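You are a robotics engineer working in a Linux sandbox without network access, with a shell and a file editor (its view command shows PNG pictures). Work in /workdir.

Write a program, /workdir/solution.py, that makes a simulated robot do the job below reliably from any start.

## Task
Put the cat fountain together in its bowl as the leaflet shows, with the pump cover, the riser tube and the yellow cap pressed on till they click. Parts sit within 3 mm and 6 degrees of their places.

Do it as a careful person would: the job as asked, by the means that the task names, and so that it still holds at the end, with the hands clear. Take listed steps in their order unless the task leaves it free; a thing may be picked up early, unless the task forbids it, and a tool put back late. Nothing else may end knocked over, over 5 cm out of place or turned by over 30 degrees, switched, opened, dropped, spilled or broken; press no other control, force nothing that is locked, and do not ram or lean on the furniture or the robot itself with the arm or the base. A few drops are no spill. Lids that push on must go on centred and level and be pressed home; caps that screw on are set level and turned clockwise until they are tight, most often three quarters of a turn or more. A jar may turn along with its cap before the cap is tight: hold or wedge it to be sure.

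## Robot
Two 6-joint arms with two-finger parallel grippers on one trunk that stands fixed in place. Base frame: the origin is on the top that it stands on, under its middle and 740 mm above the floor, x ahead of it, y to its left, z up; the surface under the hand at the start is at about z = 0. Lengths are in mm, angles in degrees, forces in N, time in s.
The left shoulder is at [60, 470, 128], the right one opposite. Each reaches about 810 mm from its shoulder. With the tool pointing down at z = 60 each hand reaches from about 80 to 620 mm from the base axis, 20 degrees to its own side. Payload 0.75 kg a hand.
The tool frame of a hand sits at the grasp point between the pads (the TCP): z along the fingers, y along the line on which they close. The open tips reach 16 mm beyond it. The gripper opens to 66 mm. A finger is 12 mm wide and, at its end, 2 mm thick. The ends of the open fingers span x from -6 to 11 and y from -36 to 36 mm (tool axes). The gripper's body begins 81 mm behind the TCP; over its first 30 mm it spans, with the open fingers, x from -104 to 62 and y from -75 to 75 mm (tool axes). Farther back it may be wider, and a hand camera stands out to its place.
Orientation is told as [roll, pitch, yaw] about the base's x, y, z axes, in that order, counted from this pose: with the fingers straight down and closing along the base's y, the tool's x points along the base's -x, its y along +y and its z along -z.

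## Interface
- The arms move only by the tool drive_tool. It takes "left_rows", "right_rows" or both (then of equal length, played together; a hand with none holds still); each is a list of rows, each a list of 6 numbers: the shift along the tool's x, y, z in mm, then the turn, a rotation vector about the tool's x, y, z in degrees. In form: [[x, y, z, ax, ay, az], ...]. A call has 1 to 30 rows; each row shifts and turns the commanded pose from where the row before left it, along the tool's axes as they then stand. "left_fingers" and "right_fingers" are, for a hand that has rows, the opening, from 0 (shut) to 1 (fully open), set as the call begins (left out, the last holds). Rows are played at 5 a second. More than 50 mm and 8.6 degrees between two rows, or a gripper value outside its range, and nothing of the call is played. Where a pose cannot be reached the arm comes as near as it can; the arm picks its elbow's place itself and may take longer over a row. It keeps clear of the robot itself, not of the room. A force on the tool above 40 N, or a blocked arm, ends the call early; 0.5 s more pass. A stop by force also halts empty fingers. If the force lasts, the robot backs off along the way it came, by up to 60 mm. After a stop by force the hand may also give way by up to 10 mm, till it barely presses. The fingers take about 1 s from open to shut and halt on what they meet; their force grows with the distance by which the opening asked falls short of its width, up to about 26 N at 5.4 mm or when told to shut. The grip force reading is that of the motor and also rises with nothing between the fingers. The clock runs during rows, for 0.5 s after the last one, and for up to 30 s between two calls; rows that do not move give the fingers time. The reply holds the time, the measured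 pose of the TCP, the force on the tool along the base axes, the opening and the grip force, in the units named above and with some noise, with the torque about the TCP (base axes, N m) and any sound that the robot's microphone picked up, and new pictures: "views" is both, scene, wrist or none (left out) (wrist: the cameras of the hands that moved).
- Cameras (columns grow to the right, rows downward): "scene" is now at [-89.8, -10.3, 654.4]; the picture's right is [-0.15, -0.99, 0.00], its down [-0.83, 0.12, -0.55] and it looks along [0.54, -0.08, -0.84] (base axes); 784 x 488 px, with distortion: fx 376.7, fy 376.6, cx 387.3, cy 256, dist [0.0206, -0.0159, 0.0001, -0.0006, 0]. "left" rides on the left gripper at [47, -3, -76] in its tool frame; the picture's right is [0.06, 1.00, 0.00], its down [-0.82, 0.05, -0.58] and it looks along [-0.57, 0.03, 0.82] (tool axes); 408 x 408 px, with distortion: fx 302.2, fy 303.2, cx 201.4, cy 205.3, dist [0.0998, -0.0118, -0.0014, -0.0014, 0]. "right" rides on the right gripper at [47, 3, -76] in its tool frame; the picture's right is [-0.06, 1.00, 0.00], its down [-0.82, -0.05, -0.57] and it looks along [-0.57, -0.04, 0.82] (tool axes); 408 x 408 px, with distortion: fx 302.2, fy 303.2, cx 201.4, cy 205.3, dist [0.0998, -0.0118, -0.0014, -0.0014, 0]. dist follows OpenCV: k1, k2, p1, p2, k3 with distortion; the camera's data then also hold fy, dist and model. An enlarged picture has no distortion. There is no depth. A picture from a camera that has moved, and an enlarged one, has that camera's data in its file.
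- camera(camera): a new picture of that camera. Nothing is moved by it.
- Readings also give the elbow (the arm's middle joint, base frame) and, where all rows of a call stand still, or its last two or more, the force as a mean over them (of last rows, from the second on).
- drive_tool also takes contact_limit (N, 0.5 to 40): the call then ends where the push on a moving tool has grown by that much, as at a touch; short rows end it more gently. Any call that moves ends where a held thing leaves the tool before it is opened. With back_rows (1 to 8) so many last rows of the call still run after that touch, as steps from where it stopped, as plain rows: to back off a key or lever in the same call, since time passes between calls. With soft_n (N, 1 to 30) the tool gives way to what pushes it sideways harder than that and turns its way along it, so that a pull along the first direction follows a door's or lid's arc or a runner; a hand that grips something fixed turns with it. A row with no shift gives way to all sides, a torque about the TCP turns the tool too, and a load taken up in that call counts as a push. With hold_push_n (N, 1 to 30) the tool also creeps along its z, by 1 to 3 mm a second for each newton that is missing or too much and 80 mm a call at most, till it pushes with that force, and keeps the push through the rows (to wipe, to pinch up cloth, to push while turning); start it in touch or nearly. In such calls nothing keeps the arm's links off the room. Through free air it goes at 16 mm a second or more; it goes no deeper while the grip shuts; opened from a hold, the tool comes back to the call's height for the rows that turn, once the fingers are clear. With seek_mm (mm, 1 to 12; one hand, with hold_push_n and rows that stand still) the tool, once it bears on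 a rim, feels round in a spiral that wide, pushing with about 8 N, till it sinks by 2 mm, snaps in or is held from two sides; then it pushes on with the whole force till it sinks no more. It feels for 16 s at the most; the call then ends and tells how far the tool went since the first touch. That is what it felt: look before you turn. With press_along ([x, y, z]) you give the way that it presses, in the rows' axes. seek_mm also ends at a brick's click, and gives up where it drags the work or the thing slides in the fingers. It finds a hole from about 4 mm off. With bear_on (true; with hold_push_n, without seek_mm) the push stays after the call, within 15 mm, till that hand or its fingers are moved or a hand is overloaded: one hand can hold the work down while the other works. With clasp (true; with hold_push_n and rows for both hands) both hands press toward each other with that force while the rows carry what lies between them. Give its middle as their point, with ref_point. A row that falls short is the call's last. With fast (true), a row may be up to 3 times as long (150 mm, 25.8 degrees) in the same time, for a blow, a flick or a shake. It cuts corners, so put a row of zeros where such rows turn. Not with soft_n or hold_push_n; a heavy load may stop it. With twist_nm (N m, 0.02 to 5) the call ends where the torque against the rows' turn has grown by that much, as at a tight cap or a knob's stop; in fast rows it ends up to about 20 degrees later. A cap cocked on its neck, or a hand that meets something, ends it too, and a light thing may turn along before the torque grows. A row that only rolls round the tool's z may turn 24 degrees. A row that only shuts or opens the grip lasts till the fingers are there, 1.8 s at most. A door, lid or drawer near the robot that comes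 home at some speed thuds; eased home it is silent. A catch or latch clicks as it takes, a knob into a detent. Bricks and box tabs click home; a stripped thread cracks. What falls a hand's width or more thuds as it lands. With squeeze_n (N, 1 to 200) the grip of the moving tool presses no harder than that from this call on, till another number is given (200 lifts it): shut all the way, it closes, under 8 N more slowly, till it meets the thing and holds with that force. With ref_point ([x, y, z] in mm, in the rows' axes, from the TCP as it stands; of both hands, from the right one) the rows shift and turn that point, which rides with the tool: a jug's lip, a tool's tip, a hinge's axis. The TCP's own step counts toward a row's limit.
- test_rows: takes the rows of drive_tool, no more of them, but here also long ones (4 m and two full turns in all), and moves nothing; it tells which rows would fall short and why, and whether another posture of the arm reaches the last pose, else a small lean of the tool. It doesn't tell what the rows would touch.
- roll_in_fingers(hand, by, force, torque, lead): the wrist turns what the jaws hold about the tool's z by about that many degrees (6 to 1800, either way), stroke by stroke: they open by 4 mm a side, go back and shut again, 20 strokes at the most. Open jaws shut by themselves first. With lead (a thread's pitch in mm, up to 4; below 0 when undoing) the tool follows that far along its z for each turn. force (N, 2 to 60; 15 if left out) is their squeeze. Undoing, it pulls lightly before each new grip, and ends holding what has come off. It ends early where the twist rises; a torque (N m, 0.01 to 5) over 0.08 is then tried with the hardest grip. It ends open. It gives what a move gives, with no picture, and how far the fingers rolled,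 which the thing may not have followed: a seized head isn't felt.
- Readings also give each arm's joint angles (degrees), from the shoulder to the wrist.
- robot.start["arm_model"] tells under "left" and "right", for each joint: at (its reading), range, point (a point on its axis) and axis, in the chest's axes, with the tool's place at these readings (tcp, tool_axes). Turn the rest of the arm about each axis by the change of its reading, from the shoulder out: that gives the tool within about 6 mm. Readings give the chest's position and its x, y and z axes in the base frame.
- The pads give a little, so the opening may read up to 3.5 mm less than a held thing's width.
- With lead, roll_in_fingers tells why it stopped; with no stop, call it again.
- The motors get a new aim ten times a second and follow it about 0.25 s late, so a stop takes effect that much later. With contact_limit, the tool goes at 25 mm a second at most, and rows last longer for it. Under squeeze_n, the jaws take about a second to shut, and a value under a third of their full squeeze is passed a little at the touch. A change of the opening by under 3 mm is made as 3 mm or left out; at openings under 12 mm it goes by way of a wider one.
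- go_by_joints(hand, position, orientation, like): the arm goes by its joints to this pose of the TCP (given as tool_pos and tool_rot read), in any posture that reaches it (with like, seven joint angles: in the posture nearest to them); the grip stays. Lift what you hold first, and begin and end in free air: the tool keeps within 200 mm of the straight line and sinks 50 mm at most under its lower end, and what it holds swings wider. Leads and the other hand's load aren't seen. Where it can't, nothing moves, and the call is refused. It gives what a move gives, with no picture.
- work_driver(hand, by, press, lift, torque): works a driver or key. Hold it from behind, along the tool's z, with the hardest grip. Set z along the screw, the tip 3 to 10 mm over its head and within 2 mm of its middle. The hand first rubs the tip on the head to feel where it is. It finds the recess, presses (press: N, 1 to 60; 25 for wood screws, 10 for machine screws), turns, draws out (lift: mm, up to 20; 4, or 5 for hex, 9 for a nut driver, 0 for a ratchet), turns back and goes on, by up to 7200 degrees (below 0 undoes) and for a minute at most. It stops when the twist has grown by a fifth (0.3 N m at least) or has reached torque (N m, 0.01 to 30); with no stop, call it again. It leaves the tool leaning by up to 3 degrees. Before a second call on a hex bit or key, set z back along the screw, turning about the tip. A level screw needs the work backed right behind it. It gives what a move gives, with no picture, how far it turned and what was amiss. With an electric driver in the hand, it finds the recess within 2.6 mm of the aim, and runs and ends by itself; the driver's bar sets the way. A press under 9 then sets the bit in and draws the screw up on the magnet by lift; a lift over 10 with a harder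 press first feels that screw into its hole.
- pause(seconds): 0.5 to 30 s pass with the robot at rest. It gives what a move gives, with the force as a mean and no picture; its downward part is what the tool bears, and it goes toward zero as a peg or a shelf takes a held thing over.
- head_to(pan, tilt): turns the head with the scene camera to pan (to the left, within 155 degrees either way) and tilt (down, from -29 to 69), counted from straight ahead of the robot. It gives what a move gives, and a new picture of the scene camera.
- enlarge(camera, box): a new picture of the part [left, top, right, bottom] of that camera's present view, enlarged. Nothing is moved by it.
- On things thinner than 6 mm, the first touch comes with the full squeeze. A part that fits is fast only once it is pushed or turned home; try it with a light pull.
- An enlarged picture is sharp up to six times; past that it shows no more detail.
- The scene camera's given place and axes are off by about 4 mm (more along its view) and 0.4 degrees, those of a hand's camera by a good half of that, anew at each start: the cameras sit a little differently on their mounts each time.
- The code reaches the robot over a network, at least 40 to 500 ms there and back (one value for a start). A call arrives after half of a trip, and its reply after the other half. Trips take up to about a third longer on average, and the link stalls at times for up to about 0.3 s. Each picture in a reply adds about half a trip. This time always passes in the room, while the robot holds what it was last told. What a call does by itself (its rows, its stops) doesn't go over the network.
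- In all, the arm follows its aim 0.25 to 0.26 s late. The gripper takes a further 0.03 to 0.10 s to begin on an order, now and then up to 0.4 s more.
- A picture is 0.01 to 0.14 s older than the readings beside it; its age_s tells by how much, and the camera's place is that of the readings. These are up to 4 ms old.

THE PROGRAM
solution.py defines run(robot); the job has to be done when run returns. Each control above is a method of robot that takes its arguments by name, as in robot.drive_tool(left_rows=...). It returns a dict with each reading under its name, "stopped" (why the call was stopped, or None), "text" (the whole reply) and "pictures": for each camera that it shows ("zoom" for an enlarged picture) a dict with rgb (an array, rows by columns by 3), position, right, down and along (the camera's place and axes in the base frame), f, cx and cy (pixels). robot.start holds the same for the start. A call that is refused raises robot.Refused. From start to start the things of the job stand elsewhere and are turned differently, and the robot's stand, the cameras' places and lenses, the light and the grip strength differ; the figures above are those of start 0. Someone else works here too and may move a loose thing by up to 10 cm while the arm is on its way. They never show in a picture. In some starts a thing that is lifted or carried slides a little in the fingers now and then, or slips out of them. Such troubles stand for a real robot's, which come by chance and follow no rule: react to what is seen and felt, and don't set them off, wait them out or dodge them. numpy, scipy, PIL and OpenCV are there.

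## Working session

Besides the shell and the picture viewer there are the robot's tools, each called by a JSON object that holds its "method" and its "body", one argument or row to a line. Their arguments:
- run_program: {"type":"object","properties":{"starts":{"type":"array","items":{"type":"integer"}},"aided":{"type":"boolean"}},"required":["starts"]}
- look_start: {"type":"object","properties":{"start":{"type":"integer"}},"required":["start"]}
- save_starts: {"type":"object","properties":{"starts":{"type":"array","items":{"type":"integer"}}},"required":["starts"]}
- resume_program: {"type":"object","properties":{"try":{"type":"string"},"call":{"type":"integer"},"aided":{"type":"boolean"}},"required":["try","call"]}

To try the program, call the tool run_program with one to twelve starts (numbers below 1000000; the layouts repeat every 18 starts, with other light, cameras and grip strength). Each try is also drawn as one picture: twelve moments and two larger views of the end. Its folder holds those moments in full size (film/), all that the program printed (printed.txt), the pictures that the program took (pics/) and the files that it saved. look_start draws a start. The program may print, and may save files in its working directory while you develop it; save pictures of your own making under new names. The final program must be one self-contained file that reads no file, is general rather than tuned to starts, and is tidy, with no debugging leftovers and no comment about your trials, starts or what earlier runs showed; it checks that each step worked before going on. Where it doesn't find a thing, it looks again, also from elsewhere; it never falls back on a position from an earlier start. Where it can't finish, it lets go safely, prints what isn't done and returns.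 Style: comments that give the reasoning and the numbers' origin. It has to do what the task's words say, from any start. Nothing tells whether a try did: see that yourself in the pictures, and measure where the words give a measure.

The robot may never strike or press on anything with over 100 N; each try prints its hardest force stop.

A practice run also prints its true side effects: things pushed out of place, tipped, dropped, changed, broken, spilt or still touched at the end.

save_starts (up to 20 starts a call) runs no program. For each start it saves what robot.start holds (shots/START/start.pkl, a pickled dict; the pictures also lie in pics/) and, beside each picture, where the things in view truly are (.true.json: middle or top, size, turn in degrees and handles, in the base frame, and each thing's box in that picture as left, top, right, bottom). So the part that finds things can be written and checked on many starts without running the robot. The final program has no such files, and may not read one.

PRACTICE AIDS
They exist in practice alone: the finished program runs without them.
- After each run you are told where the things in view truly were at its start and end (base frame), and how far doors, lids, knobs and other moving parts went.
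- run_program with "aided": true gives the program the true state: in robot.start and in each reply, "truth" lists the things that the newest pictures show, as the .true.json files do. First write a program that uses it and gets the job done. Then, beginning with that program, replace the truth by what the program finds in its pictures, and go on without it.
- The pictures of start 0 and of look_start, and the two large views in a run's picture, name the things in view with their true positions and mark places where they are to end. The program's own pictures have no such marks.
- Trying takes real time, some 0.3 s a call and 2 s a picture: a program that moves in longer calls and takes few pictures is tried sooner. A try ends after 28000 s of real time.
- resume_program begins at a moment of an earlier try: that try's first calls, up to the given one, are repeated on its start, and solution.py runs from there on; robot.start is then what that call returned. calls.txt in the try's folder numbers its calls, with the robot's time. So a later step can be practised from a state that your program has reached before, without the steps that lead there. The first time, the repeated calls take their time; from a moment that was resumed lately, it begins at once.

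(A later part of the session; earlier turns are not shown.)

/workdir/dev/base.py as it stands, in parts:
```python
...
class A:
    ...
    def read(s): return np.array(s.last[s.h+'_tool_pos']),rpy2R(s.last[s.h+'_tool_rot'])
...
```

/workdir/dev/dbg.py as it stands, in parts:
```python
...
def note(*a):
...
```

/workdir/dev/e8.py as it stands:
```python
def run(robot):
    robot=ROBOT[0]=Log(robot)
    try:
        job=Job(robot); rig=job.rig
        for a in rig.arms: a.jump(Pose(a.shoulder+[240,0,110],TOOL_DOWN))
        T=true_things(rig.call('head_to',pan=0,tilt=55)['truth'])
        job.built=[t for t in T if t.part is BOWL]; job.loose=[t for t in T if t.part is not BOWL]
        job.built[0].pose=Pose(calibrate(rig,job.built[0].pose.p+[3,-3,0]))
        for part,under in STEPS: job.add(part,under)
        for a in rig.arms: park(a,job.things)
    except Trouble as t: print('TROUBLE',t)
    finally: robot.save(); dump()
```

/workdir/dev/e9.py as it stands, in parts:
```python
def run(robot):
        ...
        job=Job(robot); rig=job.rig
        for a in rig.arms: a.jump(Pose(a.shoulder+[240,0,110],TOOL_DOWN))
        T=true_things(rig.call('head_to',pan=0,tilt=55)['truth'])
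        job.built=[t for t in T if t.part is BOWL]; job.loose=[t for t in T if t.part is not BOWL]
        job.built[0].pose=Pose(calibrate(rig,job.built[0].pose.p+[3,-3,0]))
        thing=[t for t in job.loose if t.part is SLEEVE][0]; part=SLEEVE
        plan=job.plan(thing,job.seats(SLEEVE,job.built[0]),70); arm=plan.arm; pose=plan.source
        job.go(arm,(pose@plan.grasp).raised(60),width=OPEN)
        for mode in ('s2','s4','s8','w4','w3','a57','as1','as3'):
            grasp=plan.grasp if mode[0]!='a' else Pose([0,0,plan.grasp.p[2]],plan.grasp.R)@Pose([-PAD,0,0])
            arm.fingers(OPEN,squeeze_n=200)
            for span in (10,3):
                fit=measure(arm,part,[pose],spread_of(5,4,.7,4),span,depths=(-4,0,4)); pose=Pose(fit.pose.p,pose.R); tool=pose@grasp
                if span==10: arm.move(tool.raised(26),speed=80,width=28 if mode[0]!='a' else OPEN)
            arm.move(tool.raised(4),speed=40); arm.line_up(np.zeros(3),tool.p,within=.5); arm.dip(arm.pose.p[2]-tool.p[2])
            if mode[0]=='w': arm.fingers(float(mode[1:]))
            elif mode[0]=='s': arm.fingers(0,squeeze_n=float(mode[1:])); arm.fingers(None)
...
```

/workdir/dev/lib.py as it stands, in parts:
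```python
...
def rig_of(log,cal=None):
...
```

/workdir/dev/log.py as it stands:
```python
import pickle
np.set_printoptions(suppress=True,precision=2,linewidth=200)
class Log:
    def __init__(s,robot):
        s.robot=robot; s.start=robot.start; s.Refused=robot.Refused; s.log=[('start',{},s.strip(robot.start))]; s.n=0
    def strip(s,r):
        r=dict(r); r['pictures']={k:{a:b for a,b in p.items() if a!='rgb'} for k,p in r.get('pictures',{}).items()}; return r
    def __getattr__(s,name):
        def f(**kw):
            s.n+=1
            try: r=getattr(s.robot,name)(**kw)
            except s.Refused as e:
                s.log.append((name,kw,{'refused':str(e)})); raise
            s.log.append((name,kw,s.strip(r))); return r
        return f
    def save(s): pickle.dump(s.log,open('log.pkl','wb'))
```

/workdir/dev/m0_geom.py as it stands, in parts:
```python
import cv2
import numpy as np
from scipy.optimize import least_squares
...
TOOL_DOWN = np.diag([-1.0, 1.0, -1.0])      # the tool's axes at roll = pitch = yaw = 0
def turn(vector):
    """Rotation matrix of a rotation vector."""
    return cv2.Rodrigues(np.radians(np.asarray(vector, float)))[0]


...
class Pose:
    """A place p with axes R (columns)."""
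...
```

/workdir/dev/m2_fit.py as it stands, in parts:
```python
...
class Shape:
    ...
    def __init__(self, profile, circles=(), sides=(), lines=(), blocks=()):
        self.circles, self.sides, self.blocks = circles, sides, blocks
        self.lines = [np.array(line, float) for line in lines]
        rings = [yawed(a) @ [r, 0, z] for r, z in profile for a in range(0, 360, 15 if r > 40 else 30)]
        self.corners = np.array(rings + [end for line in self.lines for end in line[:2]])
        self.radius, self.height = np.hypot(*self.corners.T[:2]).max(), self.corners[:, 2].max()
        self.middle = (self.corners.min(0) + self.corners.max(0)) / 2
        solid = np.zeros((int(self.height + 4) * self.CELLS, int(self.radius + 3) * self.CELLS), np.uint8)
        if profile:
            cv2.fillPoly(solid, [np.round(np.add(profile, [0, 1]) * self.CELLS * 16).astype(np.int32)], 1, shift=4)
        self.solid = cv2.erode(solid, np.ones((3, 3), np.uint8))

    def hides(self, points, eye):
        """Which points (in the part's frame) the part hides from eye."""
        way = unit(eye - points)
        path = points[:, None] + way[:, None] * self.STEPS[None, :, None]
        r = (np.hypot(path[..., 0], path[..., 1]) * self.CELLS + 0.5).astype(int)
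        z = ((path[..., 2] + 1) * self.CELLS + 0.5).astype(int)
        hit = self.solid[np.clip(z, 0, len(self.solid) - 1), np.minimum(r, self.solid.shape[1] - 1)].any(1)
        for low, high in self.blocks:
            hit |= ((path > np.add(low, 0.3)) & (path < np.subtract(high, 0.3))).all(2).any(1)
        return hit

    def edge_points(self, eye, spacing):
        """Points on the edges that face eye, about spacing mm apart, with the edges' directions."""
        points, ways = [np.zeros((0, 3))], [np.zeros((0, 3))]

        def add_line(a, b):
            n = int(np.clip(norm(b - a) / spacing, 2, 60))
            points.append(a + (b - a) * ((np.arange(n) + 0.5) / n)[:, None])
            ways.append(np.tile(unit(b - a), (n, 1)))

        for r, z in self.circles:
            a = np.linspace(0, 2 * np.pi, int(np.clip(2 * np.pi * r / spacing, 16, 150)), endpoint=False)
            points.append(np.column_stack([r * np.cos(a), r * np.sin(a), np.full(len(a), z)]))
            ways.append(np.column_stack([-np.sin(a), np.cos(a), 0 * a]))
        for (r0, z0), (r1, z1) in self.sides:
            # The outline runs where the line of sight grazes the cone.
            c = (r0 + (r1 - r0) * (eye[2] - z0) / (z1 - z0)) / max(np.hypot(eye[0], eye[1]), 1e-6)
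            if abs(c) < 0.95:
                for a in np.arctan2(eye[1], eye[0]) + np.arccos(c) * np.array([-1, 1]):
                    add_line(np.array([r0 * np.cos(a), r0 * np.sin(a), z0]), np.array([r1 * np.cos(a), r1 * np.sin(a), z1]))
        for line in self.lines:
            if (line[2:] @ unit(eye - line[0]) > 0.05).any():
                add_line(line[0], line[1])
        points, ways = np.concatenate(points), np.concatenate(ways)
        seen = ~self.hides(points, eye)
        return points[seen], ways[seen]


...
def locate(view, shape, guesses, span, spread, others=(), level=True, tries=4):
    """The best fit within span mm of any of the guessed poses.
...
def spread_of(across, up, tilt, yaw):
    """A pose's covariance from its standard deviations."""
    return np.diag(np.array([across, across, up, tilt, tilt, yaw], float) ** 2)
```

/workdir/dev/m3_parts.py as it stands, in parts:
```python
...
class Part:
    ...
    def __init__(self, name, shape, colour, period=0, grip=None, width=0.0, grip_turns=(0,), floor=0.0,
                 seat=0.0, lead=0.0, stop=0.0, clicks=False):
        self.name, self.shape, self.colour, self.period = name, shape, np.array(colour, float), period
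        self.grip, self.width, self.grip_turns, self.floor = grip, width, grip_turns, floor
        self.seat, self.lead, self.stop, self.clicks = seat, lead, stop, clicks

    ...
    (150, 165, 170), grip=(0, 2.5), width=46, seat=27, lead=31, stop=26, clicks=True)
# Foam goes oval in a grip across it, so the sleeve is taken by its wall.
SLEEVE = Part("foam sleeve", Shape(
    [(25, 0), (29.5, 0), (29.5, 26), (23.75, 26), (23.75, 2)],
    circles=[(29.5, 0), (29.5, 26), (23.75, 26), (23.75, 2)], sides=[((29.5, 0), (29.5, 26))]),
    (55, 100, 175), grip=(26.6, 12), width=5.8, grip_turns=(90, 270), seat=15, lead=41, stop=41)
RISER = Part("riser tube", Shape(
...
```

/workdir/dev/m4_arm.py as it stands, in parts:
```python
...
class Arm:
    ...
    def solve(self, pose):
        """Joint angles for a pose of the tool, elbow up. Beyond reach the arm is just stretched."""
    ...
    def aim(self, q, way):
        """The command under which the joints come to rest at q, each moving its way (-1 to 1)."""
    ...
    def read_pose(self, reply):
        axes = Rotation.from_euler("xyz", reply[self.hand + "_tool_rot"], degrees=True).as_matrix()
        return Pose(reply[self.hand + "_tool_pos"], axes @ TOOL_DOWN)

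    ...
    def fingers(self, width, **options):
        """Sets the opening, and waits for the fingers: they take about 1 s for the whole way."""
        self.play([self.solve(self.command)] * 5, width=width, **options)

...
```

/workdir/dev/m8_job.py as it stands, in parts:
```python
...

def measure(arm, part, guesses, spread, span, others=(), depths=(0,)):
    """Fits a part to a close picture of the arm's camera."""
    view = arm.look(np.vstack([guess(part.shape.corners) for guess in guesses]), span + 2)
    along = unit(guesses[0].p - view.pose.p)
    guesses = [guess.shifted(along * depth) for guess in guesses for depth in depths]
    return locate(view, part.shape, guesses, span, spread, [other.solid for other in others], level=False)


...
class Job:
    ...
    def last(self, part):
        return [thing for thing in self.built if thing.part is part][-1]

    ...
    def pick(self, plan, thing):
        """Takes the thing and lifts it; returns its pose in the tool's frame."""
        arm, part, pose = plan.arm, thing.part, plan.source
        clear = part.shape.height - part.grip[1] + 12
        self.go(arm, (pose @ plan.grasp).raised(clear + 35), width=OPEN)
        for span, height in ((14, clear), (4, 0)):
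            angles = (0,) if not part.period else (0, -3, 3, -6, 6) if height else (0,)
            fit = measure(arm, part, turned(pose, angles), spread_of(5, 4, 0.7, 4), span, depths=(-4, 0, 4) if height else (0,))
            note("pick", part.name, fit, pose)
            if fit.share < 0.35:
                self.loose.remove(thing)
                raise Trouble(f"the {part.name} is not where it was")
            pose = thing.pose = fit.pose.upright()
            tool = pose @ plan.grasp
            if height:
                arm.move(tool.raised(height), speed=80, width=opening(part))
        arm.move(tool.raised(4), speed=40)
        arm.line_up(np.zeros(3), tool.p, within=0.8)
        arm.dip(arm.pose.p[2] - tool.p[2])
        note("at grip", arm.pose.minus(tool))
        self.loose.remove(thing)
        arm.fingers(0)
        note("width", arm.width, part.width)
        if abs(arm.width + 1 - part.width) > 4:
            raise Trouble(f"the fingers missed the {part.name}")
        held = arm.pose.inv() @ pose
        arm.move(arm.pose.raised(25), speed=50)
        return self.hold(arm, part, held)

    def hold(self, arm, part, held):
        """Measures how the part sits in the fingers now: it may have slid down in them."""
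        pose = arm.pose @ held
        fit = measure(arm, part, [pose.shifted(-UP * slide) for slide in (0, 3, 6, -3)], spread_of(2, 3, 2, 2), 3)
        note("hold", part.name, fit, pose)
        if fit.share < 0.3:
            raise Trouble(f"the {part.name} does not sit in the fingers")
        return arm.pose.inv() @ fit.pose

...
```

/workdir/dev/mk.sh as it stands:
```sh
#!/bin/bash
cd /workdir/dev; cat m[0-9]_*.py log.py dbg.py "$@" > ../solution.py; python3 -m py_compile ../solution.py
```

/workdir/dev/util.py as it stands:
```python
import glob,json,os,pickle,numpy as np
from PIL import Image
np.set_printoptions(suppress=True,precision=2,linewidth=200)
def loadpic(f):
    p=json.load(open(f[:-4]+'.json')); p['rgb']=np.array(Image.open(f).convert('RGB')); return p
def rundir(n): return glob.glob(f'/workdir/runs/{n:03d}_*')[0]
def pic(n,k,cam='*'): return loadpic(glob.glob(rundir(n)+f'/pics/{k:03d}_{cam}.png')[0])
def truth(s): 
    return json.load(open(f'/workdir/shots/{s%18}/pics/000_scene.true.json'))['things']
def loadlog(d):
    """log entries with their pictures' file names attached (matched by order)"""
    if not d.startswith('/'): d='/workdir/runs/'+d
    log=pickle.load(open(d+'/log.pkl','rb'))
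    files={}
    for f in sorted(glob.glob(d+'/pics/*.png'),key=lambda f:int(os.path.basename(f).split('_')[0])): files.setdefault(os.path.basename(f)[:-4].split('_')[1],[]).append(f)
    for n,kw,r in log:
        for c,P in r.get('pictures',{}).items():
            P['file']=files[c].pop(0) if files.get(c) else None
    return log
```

View /workdir/runs/014_start0/fits0.jpg

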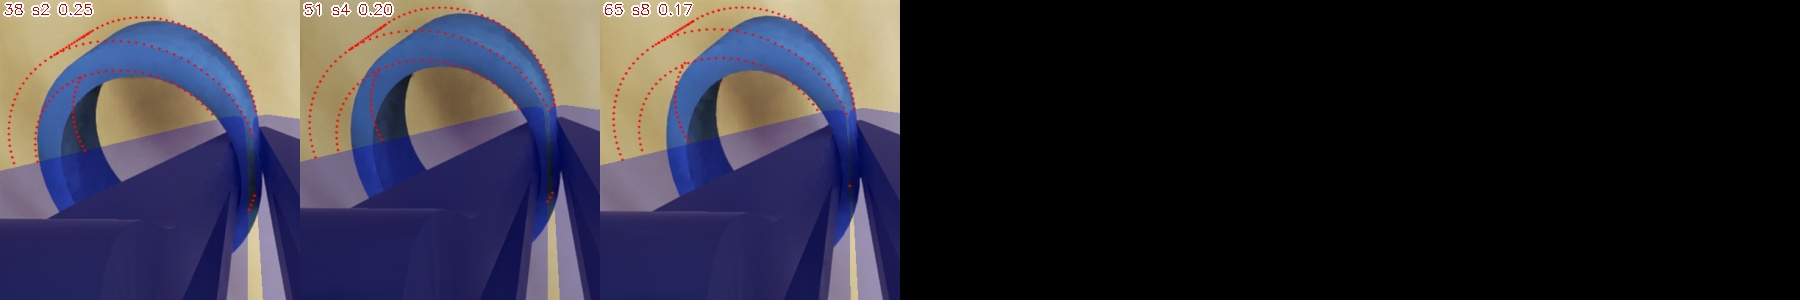

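```bash
cd /workdir; tail -n 14 runs/014_start0/calls.txt | cut -c1-250; tail -n 8 runs/013_start0/calls.txt | cut -c1-250; cd dev; python3 - <<'EOF'
from util import *
for d in ('013_start0','014_start0'):
    log=pickle.load(open('/workdir/runs/'+d+'/log.pkl','rb'))
    for n,kw,r in log[-5:]:
        print(n,{k:v for k,v in kw.items() if 'rows' not in k},r.get('right_gripper_width'),r.get('right_gripper_force'),r.get('stopped'), r.get('right_tool_pos'))
    print(log[-1][2]['text'][:700])
EOF
```

```text
63 160.4 s drive_tool
64 162.4 s drive_tool
65 162.6 s enlarge
66 164.9 s drive_tool
67 167.0 s drive_tool
68 169.7 s drive_tool
69 171.8 s drive_tool
70 172.0 s enlarge
71 174.1 s drive_tool
72 174.3 s enlarge
73 176.6 s drive_tool
74 177.6 s drive_tool
75 179.3 s drive_tool
76 181.6 s drive_tool
26 100.1 s drive_tool
27 100.3 s enlarge
28 102.6 s drive_tool
29 103.7 s drive_tool
30 104.7 s drive_tool
31 105.8 s drive_tool
32 107.5 s drive_tool
33 109.8 s drive_tool
drive_tool {'views': 'none'} 27.9 0.2 None [155.5, -86.4, 29.1]
drive_tool {'views': 'none'} 27.9 0.1 None [155.5, -86.4, 29.2]
drive_tool {'views': 'none'} 27.9 0.1 None [154.7, -86.3, 29.3]
drive_tool {'views': 'none'} 27.9 0.1 None [154.4, -86.7, 25.5]
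drive_tool {'views': 'none', 'right_fingers': 0.07575757575757576} 3.2 17.6 stopped in row 3 (right hand): the held thing left the tool; the commanded pose is now the measured one [154.6, -87.3, 25.1]
clock: 109.8
left_tool_pos: [301.7, 475.1, 237.5]
left_tool_rot: [2.5, -0.1, 2.4]
left_wrist_force: [0.6, -0.4, -0.2]
left_mean force: [-0.56, 0.12, -0.41]
left_wrist_torque: [-0.01, 0.03, -0.01]
left_gripper_width: 66.0
left_gripper_force: 0.0
left_joint angles: [0.9, -22.2, 0.0, 110.5, -2.5, 91.7, 3.2]
left_elbow: [1.9, 471.1, 428.0]
right_tool_pos: [154.6, -87.3, 25.1]
right_tool_rot: [-1.6, -1.6, 75.0]
right_wrist_force: [-0.2, -0.7, 0.5]
right_mean force: [-0.25, -1.02, 1.77]
right_wrist_torque: [0.02, 0.03, 0.01]
right_gripper_width: 3.2
right_gripper_force: 17.6
right_joint angles: [76.9, 16.9, 0.0, 108.4, -2.1, 53.3, 3.1]
right_elbow: [93.0, -329.9, 398.1]
right joints allow a turn a
enlarge {'camera': 'right', 'box': [36, 38, 223, 225]} None None None None
drive_tool {'views': 'none'} 27.9 0.0 None [154.0, -90.4, 30.2]
drive_tool {'views': 'none'} 27.9 0.0 None [154.0, -87.6, 30.5]
drive_tool {'views': 'none'} 27.9 0.2 None [153.6, -87.8, 27.2]
drive_tool {'views': 'none', 'right_fingers': 0.06060606060606061} 3.9 25.5 stopped in row 5 (right hand): the held thing left the tool; the commanded pose is now the measured one [154.4, -87.8, 27.2]
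clock: 181.6
left_tool_pos: [300.6, 475.4, 237.3]
left_tool_rot: [2.5, -0.1, 2.7]
left_wrist_force: [0.3, 0.0, -0.1]
left_mean force: [0.21, 0.16, 0.05]
left_wrist_torque: [-0.04, -0.01, 0.01]
left_gripper_width: 66.0
left_gripper_force: 0.0
left_joint angles: [0.8, -22.4, 0.0, 110.7, -2.5, 91.7, 3.4]
left_elbow: [1.0, 471.1, 427.9]
right_tool_pos: [154.4, -87.8, 27.2]
right_tool_rot: [-1.6, -2.3, 75.3]
right_wrist_force: [0.0, -0.9, 1.5]
right_mean force: [-0.07, -0.9, 1.5]
right_wrist_torque: [0.09, 0.03, -0.01]
right_gripper_width: 3.9
right_gripper_force: 25.5
right_joint angles: [77.0, 16.2, 0.0, 109.1, -2.1, 52.6, 2.9]
right_elbow: [92.0, -333.1, 400.0]
right joints allow a turn about 
```

```bash
cd /workdir/dev; sed -i "s/('s2','s4','s8','w4','w3','a57','as1','as3')/('as1','as1.5','as2','as3','as5','a57')/" e9.py; ./mk.sh e9.py
```

```text
(no output)
```

{"method": "run_program", "body": {
  "starts": [0],
  "aided": true
}}

```text
start 0: the program ran to its end; ended at 231 s after 110 calls; force stops 0; side effects: cf sleeve is still touched; picture: runs/015_start0/film.png
truly, at the start (base frame, mm): fountain bowl middle [368.0, -74.0, 36.0], turned -87.0 degrees; fountain pump middle [241.0, -288.0, 11.0], turned -16.0 degrees; impeller middle [191.0, -210.0, 11.0], turned 10.0 degrees; foam sleeve middle [184.0, -106.0, 13.0], turned -62.0 degrees; filter carrier middle [437.0, 135.0, 11.0], turned 111.0 degrees; filter cartridge middle [481.0, -553.0, 10.0], turned 11.0 degrees; filter cartridge middle [372.0, 339.0, 10.0], turned -84.0 degrees; drinking dish middle [426.0, -290.0, 11.0], turned -99.0 degrees; fountain flower middle [261.0, -509.0, 9.0], turned -154.0 degrees; pump cover middle [277.0, -393.0, 12.0], turned 56.0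 degrees; riser tube middle [271.0, 227.0, 50.0], turned -82.0 degrees; bubbler cap middle [227.0, 34.0, 8.0], turned 86.0 degrees; drying holder middle [275.0, 202.0, 14.0], turned -82.0 degrees; leaflet middle [672.0, -25.0, 133.0], turned -94.0 degrees
truly, at the end (base frame, mm): fountain bowl middle [368.0, -74.0, 36.0], turned -87.0 degrees; fountain pump middle [241.0, -288.0, 11.0], turned -16.0 degrees; impeller middle [191.0, -210.0, 11.0], turned 10.0 degrees; foam sleeve middle [183.0, -104.0, 13.0], turned -64.0 degrees; filter carrier middle [437.0, 135.0, 11.0], turned 111.0 degrees; filter cartridge middle [481.0, -553.0, 10.0], turned 11.0 degrees; filter cartridge middle [372.0, 339.0, 10.0], turned -84.0 degrees; drinking dish middle [426.0, -290.0, 11.0], turned -99.0 degrees; fountain flower middle [261.0, -509.0, 9.0], turned -154.0 degrees; pump cover middle [277.0, -393.0, 12.0], turned 56.0 degrees; riser tube middle [271.0, 227.0, 50.0], turned -82.0 degrees; bubbler cap middle [227.0, 34.0, 8.0], turned 86.0 degrees; drying holder middle [275.0, 202.0, 14.0], turned -82.0 degrees
21 cal [367.6 -76. -0.2] 0.8 16 [-1.7 0. -0.2 2.2 2.5 -0.8] [-0.8 -0.1 -0. 2.4 0.1 -3.1]
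34 as1 55.5 55.5 0.9 0.35/409 d[-1.5 1.5 0.4 0.4 -0.4 -0.3]
49 as1.5 52.0 51.9 1.5 0.25/403 d[ 3.4 -0.5 0.8 1.6 -0.1 -0.8]
65 as2 52.6 52.0 1.4 0.26/395 d[-2.4 1.1 0.9 0.8 -0.8 -0.6]
78 as3 54.2 54.2 0.6 0.29/412 d[ 1.2 -0.7 0.2 1.1 0. -0.1]
93 as5 49.1 47.5 3.4 0.19/373 d[-2.4 1.3 -1. 0.1 -0.5 -0.2]
TROUBLE the right arm was stopped: stopped in row 2 (right hand): the held thing left the tool; the commanded pose is now the measured one
```

View /workdir/runs/015_start0/fits0.jpg

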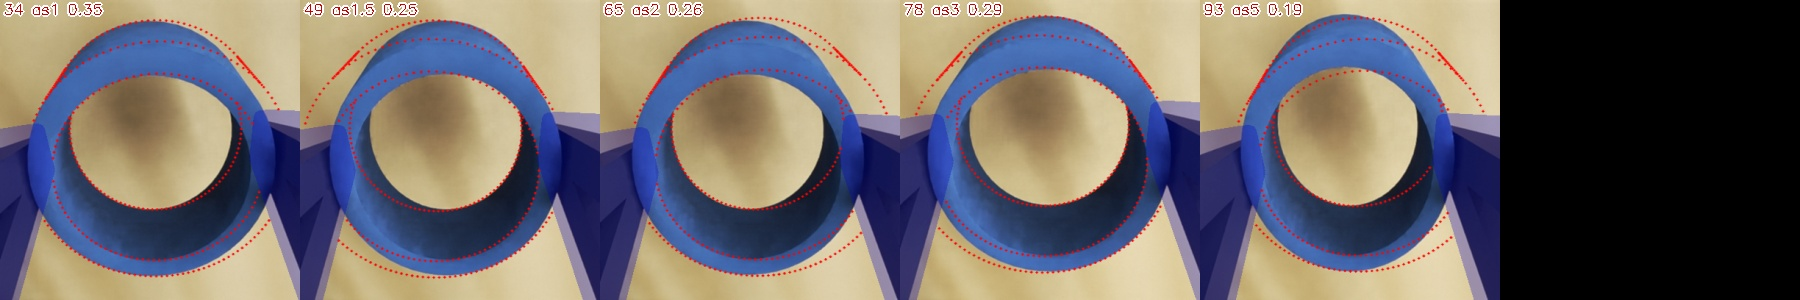

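```bash
cd /workdir/dev; python3 - <<'EOF'
from util import *
for d in ('015_start0',):
    log=pickle.load(open('/workdir/runs/'+d+'/log.pkl','rb'))
    for k,(n,kw,r) in enumerate(log):
        if k>22 and n=='drive_tool': print(k,{k:v for k,v in kw.items() if 'rows' not in k and k!='views'},r.get('right_gripper_width'),r.get('right_gripper_force'),r.get('stopped'), r.get('right_tool_pos'))
EOF
```

```text
23 {'right_fingers': 1.0} 66.0 0.2 None [155.3, -88.8, 86.8]
24 {'squeeze_n': 200, 'right_fingers': 1.0} 66.0 0.1 None [155.4, -88.5, 87.0]
26 {'right_fingers': 1.0} 66.0 0.0 None [181.7, -94.8, 52.3]
28 {} 66.0 0.0 None [179.8, -95.2, 30.5]
29 {} 66.0 0.0 None [180.5, -93.2, 30.6]
30 {} 66.0 0.0 None [180.6, -93.1, 26.6]
31 {'squeeze_n': 1.0, 'right_fingers': 0.0} 55.5 0.9 None [180.3, -93.3, 25.2]
32 {} 55.5 0.6 None [180.3, -93.2, 25.2]
33 {} 55.5 0.9 None [180.3, -94.1, 49.2]
35 {} 55.5 0.4 None [181.0, -93.1, 26.4]
36 {'right_fingers': 1.0} 66.0 0.1 None [180.8, -93.0, 25.7]
37 {} 66.0 0.1 None [180.9, -95.4, 85.4]
38 {'squeeze_n': 200, 'right_fingers': 1.0} 66.0 0.0 None [180.9, -95.4, 85.5]
40 {'right_fingers': 1.0} 66.0 0.1 None [181.6, -93.1, 53.2]
42 {} 66.0 0.1 None [180.3, -93.2, 31.1]
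43 {} 66.0 0.1 None [181.0, -90.2, 31.5]
44 {} 66.0 0.1 None [181.6, -90.7, 31.1]
45 {} 66.0 0.1 None [181.8, -91.6, 28.0]
46 {'squeeze_n': 1.5, 'right_fingers': 0.0} 52.0 2.3 None [181.9, -91.8, 26.1]
47 {} 52.0 2.2 None [181.9, -91.8, 26.0]
48 {} 51.9 1.5 None [182.1, -92.9, 50.8]
50 {} 51.9 1.6 None [181.5, -93.1, 25.9]
51 {'right_fingers': 1.0} 65.9 0.0 None [181.6, -92.9, 26.0]
52 {} 65.9 0.0 None [181.0, -92.7, 86.0]
53 {'squeeze_n': 200, 'right_fingers': 1.0} 65.9 0.0 None [181.0, -92.8, 86.1]
55 {'right_fingers': 1.0} 65.9 0.2 None [181.2, -92.3, 52.7]
57 {} 65.9 0.0 None [180.8, -94.6, 31.6]
58 {} 65.9 0.1 None [181.2, -92.5, 31.6]
59 {} 65.9 0.0 None [181.3, -92.3, 31.7]
60 {} 65.9 0.0 None [181.4, -92.1, 31.8]
61 {} 65.9 0.1 None [182.0, -91.1, 28.0]
62 {'squeeze_n': 2.0, 'right_fingers': 0.0} 55.1 1.7 None [181.9, -92.9, 25.8]
63 {} 52.6 1.5 None [181.6, -91.8, 26.0]
64 {} 52.0 1.4 None [181.4, -91.8, 50.4]
66 {} 52.0 1.2 None [181.4, -92.4, 26.4]
67 {'right_fingers': 1.0} 66.0 0.0 None [181.5, -92.1, 26.4]
68 {} 66.0 0.1 None [181.4, -94.3, 86.0]
69 {'squeeze_n': 200, 'right_fingers': 1.0} 66.0 0.1 None [181.5, -94.2, 86.1]
71 {'right_fingers': 1.0} 66.0 0.1 None [180.9, -94.4, 52.6]
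73 {} 66.0 0.0 None [181.1, -91.6, 31.3]
74 {} 66.0 0.0 None [180.8, -93.1, 26.5]
75 {'squeeze_n': 3.0, 'right_fingers': 0.0} 54.3 1.8 None [180.5, -94.2, 25.8]
76 {} 54.2 1.4 None [180.5, -94.2, 25.8]
77 {} 54.2 0.6 None [181.0, -94.5, 50.5]
79 {} 54.2 0.9 None [180.5, -93.8, 26.5]
80 {'right_fingers': 1.0} 66.0 0.0 None [180.7, -93.3, 26.6]
81 {} 66.0 0.1 None [181.1, -93.4, 86.0]
82 {'squeeze_n': 200, 'right_fingers': 1.0} 66.0 0.0 None [181.1, -93.3, 86.1]
84 {'right_fingers': 1.0} 66.0 0.0 None [181.7, -91.8, 53.0]
86 {} 66.0 0.0 None [179.6, -91.9, 30.6]
87 {} 66.0 0.0 None [181.7, -91.6, 31.1]
88 {} 66.0 0.0 None [180.6, -90.9, 31.0]
89 {} 66.0 0.1 None [180.2, -90.1, 28.3]
90 {'squeeze_n': 5.0, 'right_fingers': 0.0} 52.3 3.7 None [181.1, -91.7, 27.1]
91 {} 49.1 2.7 None [180.9, -91.2, 27.2]
92 {} 47.5 3.4 None [181.0, -91.7, 52.5]
94 {} 47.5 3.2 None [180.8, -91.2, 26.9]
95 {'right_fingers': 1.0} 66.0 0.1 None [180.0, -91.7, 27.1]
96 {} 66.0 0.1 None [180.5, -91.8, 86.0]
97 {'squeeze_n': 200, 'right_fingers': 1.0} 66.0 0.1 None [180.5, -91.7, 86.1]
99 {'right_fingers': 1.0} 66.0 0.0 None [181.1, -91.1, 53.0]
101 {} 66.0 0.1 None [179.3, -93.6, 31.3]
102 {} 66.0 0.1 None [179.8, -90.5, 31.4]
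103 {} 66.0 0.0 None [179.9, -90.4, 31.5]
104 {} 66.0 0.1 None [179.9, -90.3, 31.6]
105 {} 66.0 0.1 None [180.0, -90.2, 31.7]
106 {} 66.0 0.1 None [180.0, -90.0, 31.8]
107 {} 66.0 0.1 None [182.2, -90.2, 31.9]
108 {} 66.0 0.0 None [180.8, -91.1, 32.0]
109 {} 66.0 0.1 None [179.6, -91.0, 27.8]
110 {'right_fingers': 0.8636363636363636} 56.2 0.8 stopped in row 2 (right hand): the held thing left the tool; the commanded pose is now the measured one [179.9, -91.7, 27.5]
```

```bash
cd /workdir/dev; python3 - <<'EOF'
s=open('m2_fit.py').read()
s=s.replace("""        self.circles, self.sides, self.blocks = circles, sides, blocks
""","""        self.circles, self.sides, self.blocks = circles, sides, blocks
        self.stretch = np.ones(3)
""")
s=s.replace("""    def hides(self, points, eye):""","""    def squashed(self, share):
        \"\"\"The shape pressed to this share of its width along y.\"\"\"
        shape = copy.copy(self)
        shape.stretch = np.array([1.0, share, 1.0])
        return shape

    def hides(self, points, eye):""")
s=s.replace("""        points, ways = [np.zeros((0, 3))], [np.zeros((0, 3))]

""","""        points, ways, eye = [np.zeros((0, 3))], [np.zeros((0, 3))], eye / self.stretch

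""")
s=s.replace("""        seen = ~self.hides(points, eye)
        return points[seen], ways[seen]
""","""        seen = ~self.hides(points, eye)
        return points[seen] * self.stretch, ways[seen] * self.stretch
""")
open('m2_fit.py','w').write(s)
s=open('m0_geom.py').read()
s=s.replace("import cv2\n","import copy\n\nimport cv2\n",1)
open('m0_geom.py','w').write(s)
s=open('m3_parts.py').read()
s=s.replace("stop=0.0, clicks=False):","stop=0.0, clicks=False, squeeze=200):")
s=s.replace("""self.seat, self.lead, self.stop, self.clicks = seat, lead, stop, clicks""","""self.seat, self.lead, self.stop, self.clicks, self.squeeze = seat, lead, stop, clicks, squeeze""")
s=s.replace("# Foam goes oval in a grip across it, so the sleeve is taken by its wall.","# Foam gives by some 3 mm a newton, so the sleeve is held as lightly as the fingers can.")
s=s.replace("grip=(26.6, 12), width=5.8, grip_turns=(90, 270), seat=15, lead=41, stop=41)","grip=(0, 9), width=59, seat=15, lead=41, squeeze=1.2)")
open('m3_parts.py','w').write(s)
s=open('m8_job.py').read()
s=s.replace("""def measure(arm, part, guesses, spread, span, others=(), depths=(0,)):""","""def measure(arm, part, guesses, spread, span, others=(), depths=(0,), held=False):""")
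s=s.replace("""    return locate(view, part.shape, guesses, span, spread,""","""    shape = part.shape.squashed(min(1.0, arm.width / part.width)) if held and part is SLEEVE else part.shape
    if not part.period:
        spread[5, 5] = 1e-4
    return locate(view, shape, guesses, span, spread,""")
s=s.replace("spread_of(2, 3, 2, 2), 3)\n        note(\"hold\"","spread_of(2, 3, 2, 2), 3, held=True)\n        note(\"hold\"")
s=s.replace("""        arm.fingers(0)
""","""        arm.fingers(0, squeeze_n=part.squeeze)
""").replace("if abs(arm.width + 1 - part.width) > 4:","if abs(arm.width + 1 - part.width) > (10 if part is SLEEVE else 4):")
open('m8_job.py','w').write(s)
EOF
./mk.sh e8.py
```

```text
(no output)
```

{"method": "run_program", "body": {
  "starts": [0],
  "aided": true
}}

```text
start 0: the program ran to its end; ended at 270 s after 139 calls; force stops 0; side effects: cf sleeve is still touched; picture: runs/016_start0/film.png
truly, at the start (base frame, mm): fountain bowl middle [368.0, -74.0, 36.0], turned -87.0 degrees; fountain pump middle [241.0, -288.0, 11.0], turned -16.0 degrees; impeller middle [191.0, -210.0, 11.0], turned 10.0 degrees; foam sleeve middle [184.0, -106.0, 13.0], turned -62.0 degrees; filter carrier middle [437.0, 135.0, 11.0], turned 111.0 degrees; filter cartridge middle [481.0, -553.0, 10.0], turned 11.0 degrees; filter cartridge middle [372.0, 339.0, 10.0], turned -84.0 degrees; drinking dish middle [426.0, -290.0, 11.0], turned -99.0 degrees; fountain flower middle [261.0, -509.0, 9.0], turned -154.0 degrees; pump cover middle [277.0, -393.0, 12.0], turned 56.0 degrees; riser tube middle [271.0, 227.0, 50.0], turned -82.0 degrees; bubbler cap middle [227.0, 34.0, 8.0], turned 86.0 degrees; drying holder middle [275.0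, 202.0, 14.0], turned -82.0 degrees; leaflet middle [672.0, -25.0, 133.0], turned -94.0 degrees
truly, at the end (base frame, mm): fountain bowl middle [368.0, -74.0, 36.0], turned -87.0 degrees; fountain pump middle [368.0, -73.0, 19.0], turned -15.0 degrees; foam sleeve middle [370.0, -72.0, 42.0], turned -89.0 degrees; filter carrier middle [437.0, 135.0, 11.0], turned 111.0 degrees; filter cartridge middle [481.0, -553.0, 10.0], turned 11.0 degrees; filter cartridge middle [372.0, 339.0, 10.0], turned -84.0 degrees; drinking dish middle [426.0, -290.0, 11.0], turned -99.0 degrees; fountain flower middle [261.0, -509.0, 9.0], turned -154.0 degrees; pump cover middle [368.0, -73.0, 38.0], turned 74.0 degrees; riser tube middle [271.0, 227.0, 50.0], turned -82.0 degrees; bubbler cap middle [227.0, 34.0, 8.0], turned 86.0 degrees; drying holder middle [275.0, 202.0, 14.0], turned -82.0 degrees; leaflet middle [672.0, -25.0, 133.0], turned -94.0 degrees
 0.4 0.1 -0.3 -0. ]
39 at grip [-0.2 -0.3 0.5 -0.1 0.2 0.3]
40 width 45.1 46
42 hold pump 0.65/395 d[ 0.2 -0.1 -0. 0.2 -0.3 0. ]
45 hold pump 0.65/398 d[ 0.1 0.1 0.2 -0.2 -0.1 0. ]
57 lined up 0.47 5.3 [ 0.5 1.2 -1.6 0.1 -0.1 -0.1]
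58 down 0.0 [-0.1 -0.1 -0.9 -0. -0.1 0.1] [-0.2 -0.3 -1.1]
59 hold pump 0.62/398 d[ 0.2 0.3 0. 0. -0.1 -0. ]
59 down [ 0.1 0.2 -0.9 0. -0.1 0.1]
63 check pump 0.68/438 d[ 0.4 0.3 -1.2 -0.1 -0.4 0. ]
63 PLAN impeller right 1 0 [ 64. 2. 130. 0. 48. -36.] [52. 35. 75. 0. 70. 7.]
65 sight pump 0.68/439 d[-0.4 0.2 0. -0. 0. -0. ]
67 pick impeller 0.63/287 d[-2.8 0.2 0.3 0.4 -0. -0.8]
69 pick impeller 0.50/438 d[-0.1 0.1 -0.3 0.7 -0. 0.3]
72 at grip [ 0.6 0.5 0.6 0.2 -0.1 -0. ]
73 width 19.9 21
75 hold impeller 0.58/344 d[ 1.3 0.4 -0.6 0.4 0.3 0. ]
77 hold impeller 0.54/344 d[-0.3 -0.5 0.7 -0.2 -0.2 0.3]
81 lined up 0.41 3.8 [-1.1 -1.1 -4.7 -0.8 0.4 0.2]
82 down 5.4 [-0. 0.3 6.1 -0. -0.1 0.1] [0.6 2.2 1.4]
83 hold impeller 0.47/352 d[ 0.2 0. 0.2 0.4 -0.2 -0.4]
83 down [ 0.2 0.4 6.3 0.3 -0.4 -0.3]
87 check impeller 0.56/412 d[ 0.1 0.3 1.2 0.7 -0.8 -0.4]
87 PLAN pump cover right 1 0 [ 20. -7. 143. 0. 44. -6.] [52. 34. 75. 0. 71. 7.]
89 sight pump 0.66/393 d[-0.1 0.1 0.2 -0. -0.1 0. ]
92 pick pump cover 0.75/393 d[-6. -1.2 -0. 0.2 -0.2 0. ]
94 pick pump cover 0.71/449 d[ 0. -0.2 0. 0.1 -0. 0. ]
97 at grip [ 0.8 1.1 -0.1 0.1 0.1 0.2]
98 width 45.0 46
100 hold pump cover 0.73/361 d[ 0. -0.1 -0.1 0. 0. 0. ]
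103 hold pump cover 0.71/360 d[-0.2 0.2 -0.2 0.1 -0.1 -0. ]
107 lined up 0.43 5.0 [ 0.6 -0.6 -2.5 -0.3 0. 0.4]
108 down 0.0 [ 1. 0.3 1.3 0.2 -0.3 -0. ] [ 1.6 -0.3 3.6]
109 hold pump cover 0.69/361 d[-0.1 -0.1 -0. -0.1 0. -0. ]
109 down [ 0.8 0.2 1.2 0.1 -0.3 -0. ]
111 press 10 [0.73, 0.63, 13.24] [ 0.5 -0.2 0.2 0.1 -0.3 -0. ] ['heard: snap']
115 check pump cover 0.72/449 d[ 0.7 -0. 0.3 0. 0.1 0. ]
116 PLAN foam sleeve right 0 0 [ 71. 17. 109. 0. 55. -2.] [52. 35. 75. 0. 70. 7.]
118 sight pump cover 0.75/449 d[-0.2 0.4 0.1 -0. -0. 0. ]
120 pick foam sleeve 0.93/415 d[-1.5 0.3 -2.1 -0.1 -0. 0. ]
122 pick foam sleeve 0.91/480 d[-0.1 -0.2 0.4 -0.1 -0.1 -0. ]
126 at grip [ 1.7 1.4 2.1 0.9 -0.4 0. ]
127 width 55.8 59
129 hold foam sleeve 0.78/421 d[ 1.3 0.2 0. 0.2 -0.2 0. ]
132 hold foam sleeve 0.77/422 d[-0.3 -0.3 0.2 -0. 0.2 0. ]
137 lined up 0.46 3.2 [ 1.6 1.1 -1.2 -0. -0.1 0. ]
138 down 0.0 [ 1. 0.6 1. 0.2 -0.2 0.1] [1.3 1.3 0.9]
139 hold foam sleeve 0.29/432 d[ 0.2 0. -4.1 2.5 -2.4 0. ]
TROUBLE the foam sleeve does not sit in the fingers
```

```bash
cd /workdir/dev; cat > last.py <<'EOF'
import sys,glob,cv2,numpy as np
# last.py RUN [n]: the last n fit overlays of a run
d=glob.glob('/workdir/runs/%03d_*'%int(sys.argv[1]))[0]; n=int(sys.argv[2]) if len(sys.argv)>2 else 8; skip=int(sys.argv[3]) if len(sys.argv)>3 else 0
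T=[]
for f in sorted(glob.glob(d+'/fits*.jpg'),key=lambda f:int(f.split('fits')[-1][:-4])):
    im=cv2.imread(f)
    for r in range(0,im.shape[0],300):
        for c in range(0,im.shape[1],300):
            t=im[r:r+300,c:c+300]
            if t.mean()>3: T.append(t)
T=T[len(T)-n-skip:len(T)-skip] if len(T)>n+skip else T; k=min(4,len(T)); T+=[T[0]*0]*(-len(T)%k)
cv2.imwrite('/workdir/pics/a.png',np.vstack([np.hstack(T[r:r+k]) for r in range(0,len(T),k)]))
EOF
python3 last.py 16 4
```

```text
(no output)
```

View /workdir/pics/a.png

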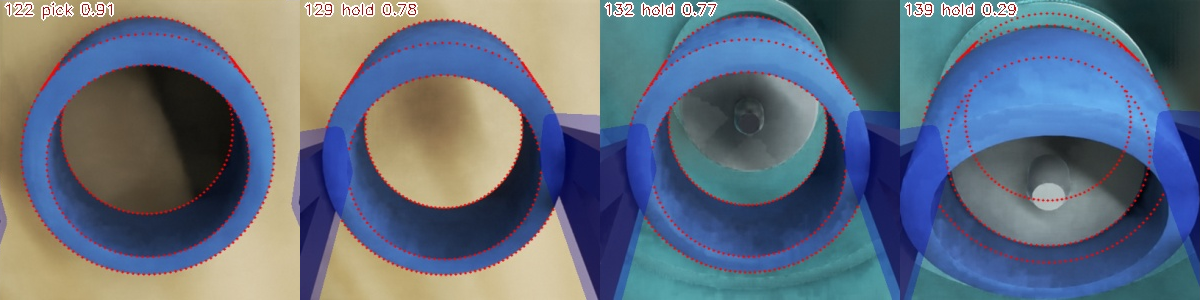

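```bash
cd /workdir/dev; cat > k9.py <<'EOF'
from lib import *
import sys
log=loadlog(os.path.basename(rundir(int(sys.argv[1])))); rig=rig_of(log); arm=rig.arms[0 if len(sys.argv)<5 else 1]; h=arm.hand
cmd=None
for k,(n,kw,r) in enumerate(log):
    if n=='go_by_joints' and kw['hand']==h: cmd=Pose(kw['position'],Rotation.from_euler('xyz',kw['orientation'],degrees=True).as_matrix()@TOOL_DOWN)
    if n=='drive_tool' and h+'_rows' in kw:
        for row in kw[h+'_rows']: cmd=cmd@Pose(row[:3],turn(row[3:]))
        q=arm.solve(arm.read_pose(r)); c=arm.solve(cmd)
        if int(sys.argv[2])<=k<=int(sys.argv[3]): print(k,len(kw[h+'_rows']),'q',q,'dq',q-q0,'dcmd',c-c0,'cmd-rest',c-arm.aim(q,0.))
        q0,c0=q,c
EOF
python3 k9.py 16 44 58; python3 k9.py 16 76 82; python3 k9.py 16 102 108; python3 k9.py 16 131 138
```

```text
44 4 q [53.59 33.47 73.45 -2.01 71.51  7.52] dq [-0.05  0.63  1.31  0.16 -2.16 -0.03] dcmd [ 0.    0.71  1.23  0.   -1.94 -0.  ] cmd-rest [ 0.04  0.15 -0.33 -0.12  0.09  0.07]
46 7 q [53.6  34.37 74.81 -2.05 69.14  7.53] dq [ 0.01  0.9   1.36 -0.04 -2.37  0.  ] dcmd [-0.05  0.93  1.39  0.12 -2.39 -0.12] cmd-rest [-0.02  0.18 -0.31  0.03  0.07 -0.05]
47 2 q [53.58 34.46 74.65 -2.03 68.5   7.42] dq [-0.02  0.09 -0.16  0.01 -0.64 -0.1 ] dcmd [ 0.    0.    0.   -0.03 -0.69  0.  ] cmd-rest [ 0.    0.1  -0.15 -0.01  0.02  0.05]
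48 2 q [53.6  34.41 74.74 -2.06 68.26  7.46] dq [ 0.02 -0.05  0.09 -0.03 -0.24  0.04] dcmd [0.   0.   0.   0.01 0.3  0.  ] cmd-rest [-0.02  0.14 -0.24  0.03  0.56  0.01]
49 2 q [53.59 34.44 74.71 -2.05 68.37  7.44] dq [-0.01  0.03 -0.04  0.01  0.11 -0.02] dcmd [ 0.    0.    0.   -0.03 -0.1  -0.  ] cmd-rest [-0.01  0.11 -0.2  -0.01  0.35  0.03]
50 2 q [53.59 34.44 74.71 -2.05 68.37  7.44] dq [0. 0. 0. 0. 0. 0.] dcmd [ 0.    0.    0.    0.01  0.04 -0.  ] cmd-rest [-0.01  0.11 -0.2   0.    0.4   0.03]
51 2 q [53.59 34.42 74.76 -2.05 68.34  7.44] dq [ 0.   -0.03  0.05 -0.   -0.02  0.  ] dcmd [ 0.   -0.    0.   -0.    0.06  0.  ] cmd-rest [-0.01  0.14 -0.25  0.    0.48  0.03]
52 2 q [53.59 34.42 74.76 -2.05 68.34  7.44] dq [0. 0. 0. 0. 0. 0.] dcmd [ 0.  0.  0. -0.  0.  0.] cmd-rest [-0.01  0.14 -0.25  0.    0.48  0.03]
53 2 q [53.58 34.4  74.78 -2.05 68.33  7.44] dq [-0.01 -0.02  0.03  0.   -0.01 -0.01] dcmd [ 0.    0.    0.   -0.    0.06  0.  ] cmd-rest [-0.    0.16 -0.28 -0.    0.55  0.03]
54 2 q [53.59 34.38 74.8  -2.05 68.34  7.44] dq [ 0.01 -0.02  0.01 -0.    0.01  0.01] dcmd [ 0.    0.    0.    0.    0.03 -0.  ] cmd-rest [-0.01  0.17 -0.29  0.    0.57  0.03]
55 2 q [53.62 34.33 74.86 -2.05 69.13  7.55] dq [ 0.03 -0.05  0.07  0.    0.79  0.11] dcmd [-0.    0.    0.   -0.    0.05 -0.  ] cmd-rest [-0.04  0.22 -0.36 -0.   -0.17 -0.08]
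56 2 q [53.6  34.32 74.85 -2.01 68.64  7.53] dq [-0.02 -0.01 -0.01  0.04 -0.49 -0.02] dcmd [ 0.   0.   0.   0.  -0.5  0. ] cmd-rest [-0.02  0.23 -0.35 -0.04 -0.19 -0.06]
57 5 q [53.6  35.15 74.8  -1.98 68.17  7.54] dq [-0.    0.82 -0.05  0.03 -0.47  0.  ] dcmd [0.   1.48 0.   0.   0.   0.  ] cmd-rest [-0.02  0.9  -0.3  -0.07  0.29 -0.07]
58 5 q [53.62 35.41 75.62 -2.08 67.2   7.42] dq [ 0.02  0.26  0.82 -0.1  -0.97 -0.11] dcmd [ 0.   -0.49  1.07  0.04 -1.31 -0.01] cmd-rest [-0.04  0.15 -0.05  0.07 -0.05  0.04]
76 17 q [54.01 33.15 71.55 -2.83 73.75  8.11] dq [-11.78  34.74 -56.74  -0.28  22.63  42.74] dcmd [-11.84  34.   -56.61  -0.17  22.63  42.65] cmd-rest [-0.09 -0.03 -0.07  0.09  0.04 -0.05]
78 7 q [53.94 34.16 73.07 -2.62 71.49  8.07] dq [-0.07  1.01  1.52  0.22 -2.26 -0.03] dcmd [-0.13  0.95  1.44  0.29 -2.41  0.05] cmd-rest [-0.15 -0.09 -0.15  0.17 -0.1   0.04]
79 2 q [53.9  34.21 72.94 -2.66 71.27  8.05] dq [-0.04  0.05 -0.13 -0.04 -0.22 -0.02] dcmd [-0.    0.    0.   -0.41 -0.48  0.  ] cmd-rest [-0.11 -0.14 -0.02 -0.2  -0.36  0.06]
80 2 q [53.89 34.17 72.97 -2.68 71.18  8.06] dq [-0.01 -0.04  0.04 -0.01 -0.09  0.  ] dcmd [0.   0.   0.   0.2  0.15 0.  ] cmd-rest [-0.11 -0.1  -0.06  0.01 -0.12  0.05]
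81 5 q [53.9  35.07 73.12 -2.66 71.04  8.07] dq [ 0.01  0.9   0.15  0.01 -0.14  0.02] dcmd [0.   1.65 0.   0.   0.   0.  ] cmd-rest [-0.12  0.65 -0.21  0.    0.01  0.04]
82 4 q [53.87 34.77 73.86 -2.6  69.68  8.17] dq [-0.03 -0.3   0.74  0.07 -1.36  0.1 ] dcmd [ 0.   -0.9   1.01  0.21 -1.43  0.01] cmd-rest [-0.09  0.05  0.07  0.15 -0.06 -0.06]
102 5 q [53.76 33.13 72.54 -2.52 72.13  7.93] dq [ 0.11  1.1   1.67 -0.4  -3.12  0.35] dcmd [-0.    0.93  1.93 -0.   -2.87  0.  ] cmd-rest [-0.01  0.01 -0.2   0.19  0.21 -0.15]
104 7 q [53.79 33.97 73.97 -2.4  70.03  7.51] dq [ 0.03  0.85  1.43  0.12 -2.1  -0.42] dcmd [-0.    1.    1.26  0.01 -2.15 -0.03] cmd-rest [-0.04  0.18 -0.37  0.08  0.17  0.24]
105 2 q [53.77 33.91 74.04 -2.39 69.31  7.51] dq [-0.02 -0.07  0.08  0.01 -0.72 -0.  ] dcmd [ 0.    0.   -0.   -0.08 -0.74  0.  ] cmd-rest [-0.02  0.24 -0.44 -0.01  0.14  0.24]
106 2 q [53.77 33.9  74.03 -2.39 69.32  7.51] dq [ 0.   -0.01 -0.01  0.    0.02 -0.  ] dcmd [ 0.   -0.    0.    0.01  0.03  0.  ] cmd-rest [-0.02  0.25 -0.44 -0.    0.16  0.24]
107 5 q [53.72 34.8  73.97 -2.48 69.4   7.39] dq [-0.05  0.9  -0.07 -0.09  0.08 -0.11] dcmd [ 0.    1.42 -0.    0.    0.    0.  ] cmd-rest [ 0.03  0.78 -0.37  0.09  0.08  0.35]
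108 4 q [53.75 34.56 74.44 -2.48 68.59  7.85] dq [ 0.03 -0.25  0.47  0.   -0.82  0.46] dcmd [ 0.   -0.7   0.92  0.07 -0.94  0.  ] cmd-rest [-0.    0.33  0.08  0.16 -0.05 -0.1 ]
131 4 q [53.72 31.82 71.19 -2.41 74.57  7.76] dq [-0.    0.14  1.07 -0.12 -1.2   0.07] dcmd [ 0.    0.31  0.8  -0.   -1.11  0.  ] cmd-rest [-0.02  0.13 -0.26  0.14 -0.1   0.03]
133 7 q [53.69 32.84 72.78 -2.43 71.96  7.74] dq [-0.04  1.02  1.58 -0.03 -2.61 -0.02] dcmd [ 0.02  0.69  1.79 -0.05 -2.62  0.01] cmd-rest [ 0.03 -0.2  -0.06  0.11 -0.1   0.06]
134 2 q [53.68 32.77 72.93 -2.16 71.54  7.66] dq [-0.01 -0.07  0.15  0.27 -0.42 -0.08] dcmd [-0.    0.   -0.    0.14 -0.34  0.  ] cmd-rest [ 0.04 -0.12 -0.21 -0.02 -0.03  0.15]
135 2 q [53.69 32.78 72.89 -2.17 71.57  7.77] dq [ 0.01  0.01 -0.04 -0.01  0.03  0.11] dcmd [ 0.   -0.    0.    0.02 -0.17  0.  ] cmd-rest [ 0.04 -0.14 -0.17  0.01 -0.23  0.04]
136 2 q [53.68 32.8  72.82 -2.17 71.63  7.76] dq [-0.    0.02 -0.07  0.    0.05 -0.  ] dcmd [ 0.    0.    0.   -0.01 -0.01  0.  ] cmd-rest [ 0.04 -0.15 -0.1  -0.   -0.3   0.04]
137 5 q [53.69 33.33 72.76 -2.39 71.08  7.76] dq [ 0.    0.53 -0.06 -0.22 -0.55 -0.  ] dcmd [ 0.    1.61 -0.    0.    0.    0.  ] cmd-rest [ 0.03  0.94 -0.05  0.22  0.25  0.04]
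138 10 q [53.69 34.55 75.39 -2.37 67.01  7.71] dq [ 0.01  1.22  2.63  0.03 -4.07 -0.05] dcmd [ 0.    0.49  2.92 -0.15 -4.49  0.01] cmd-rest [ 0.03  0.21  0.23  0.04 -0.17  0.1 ]
```

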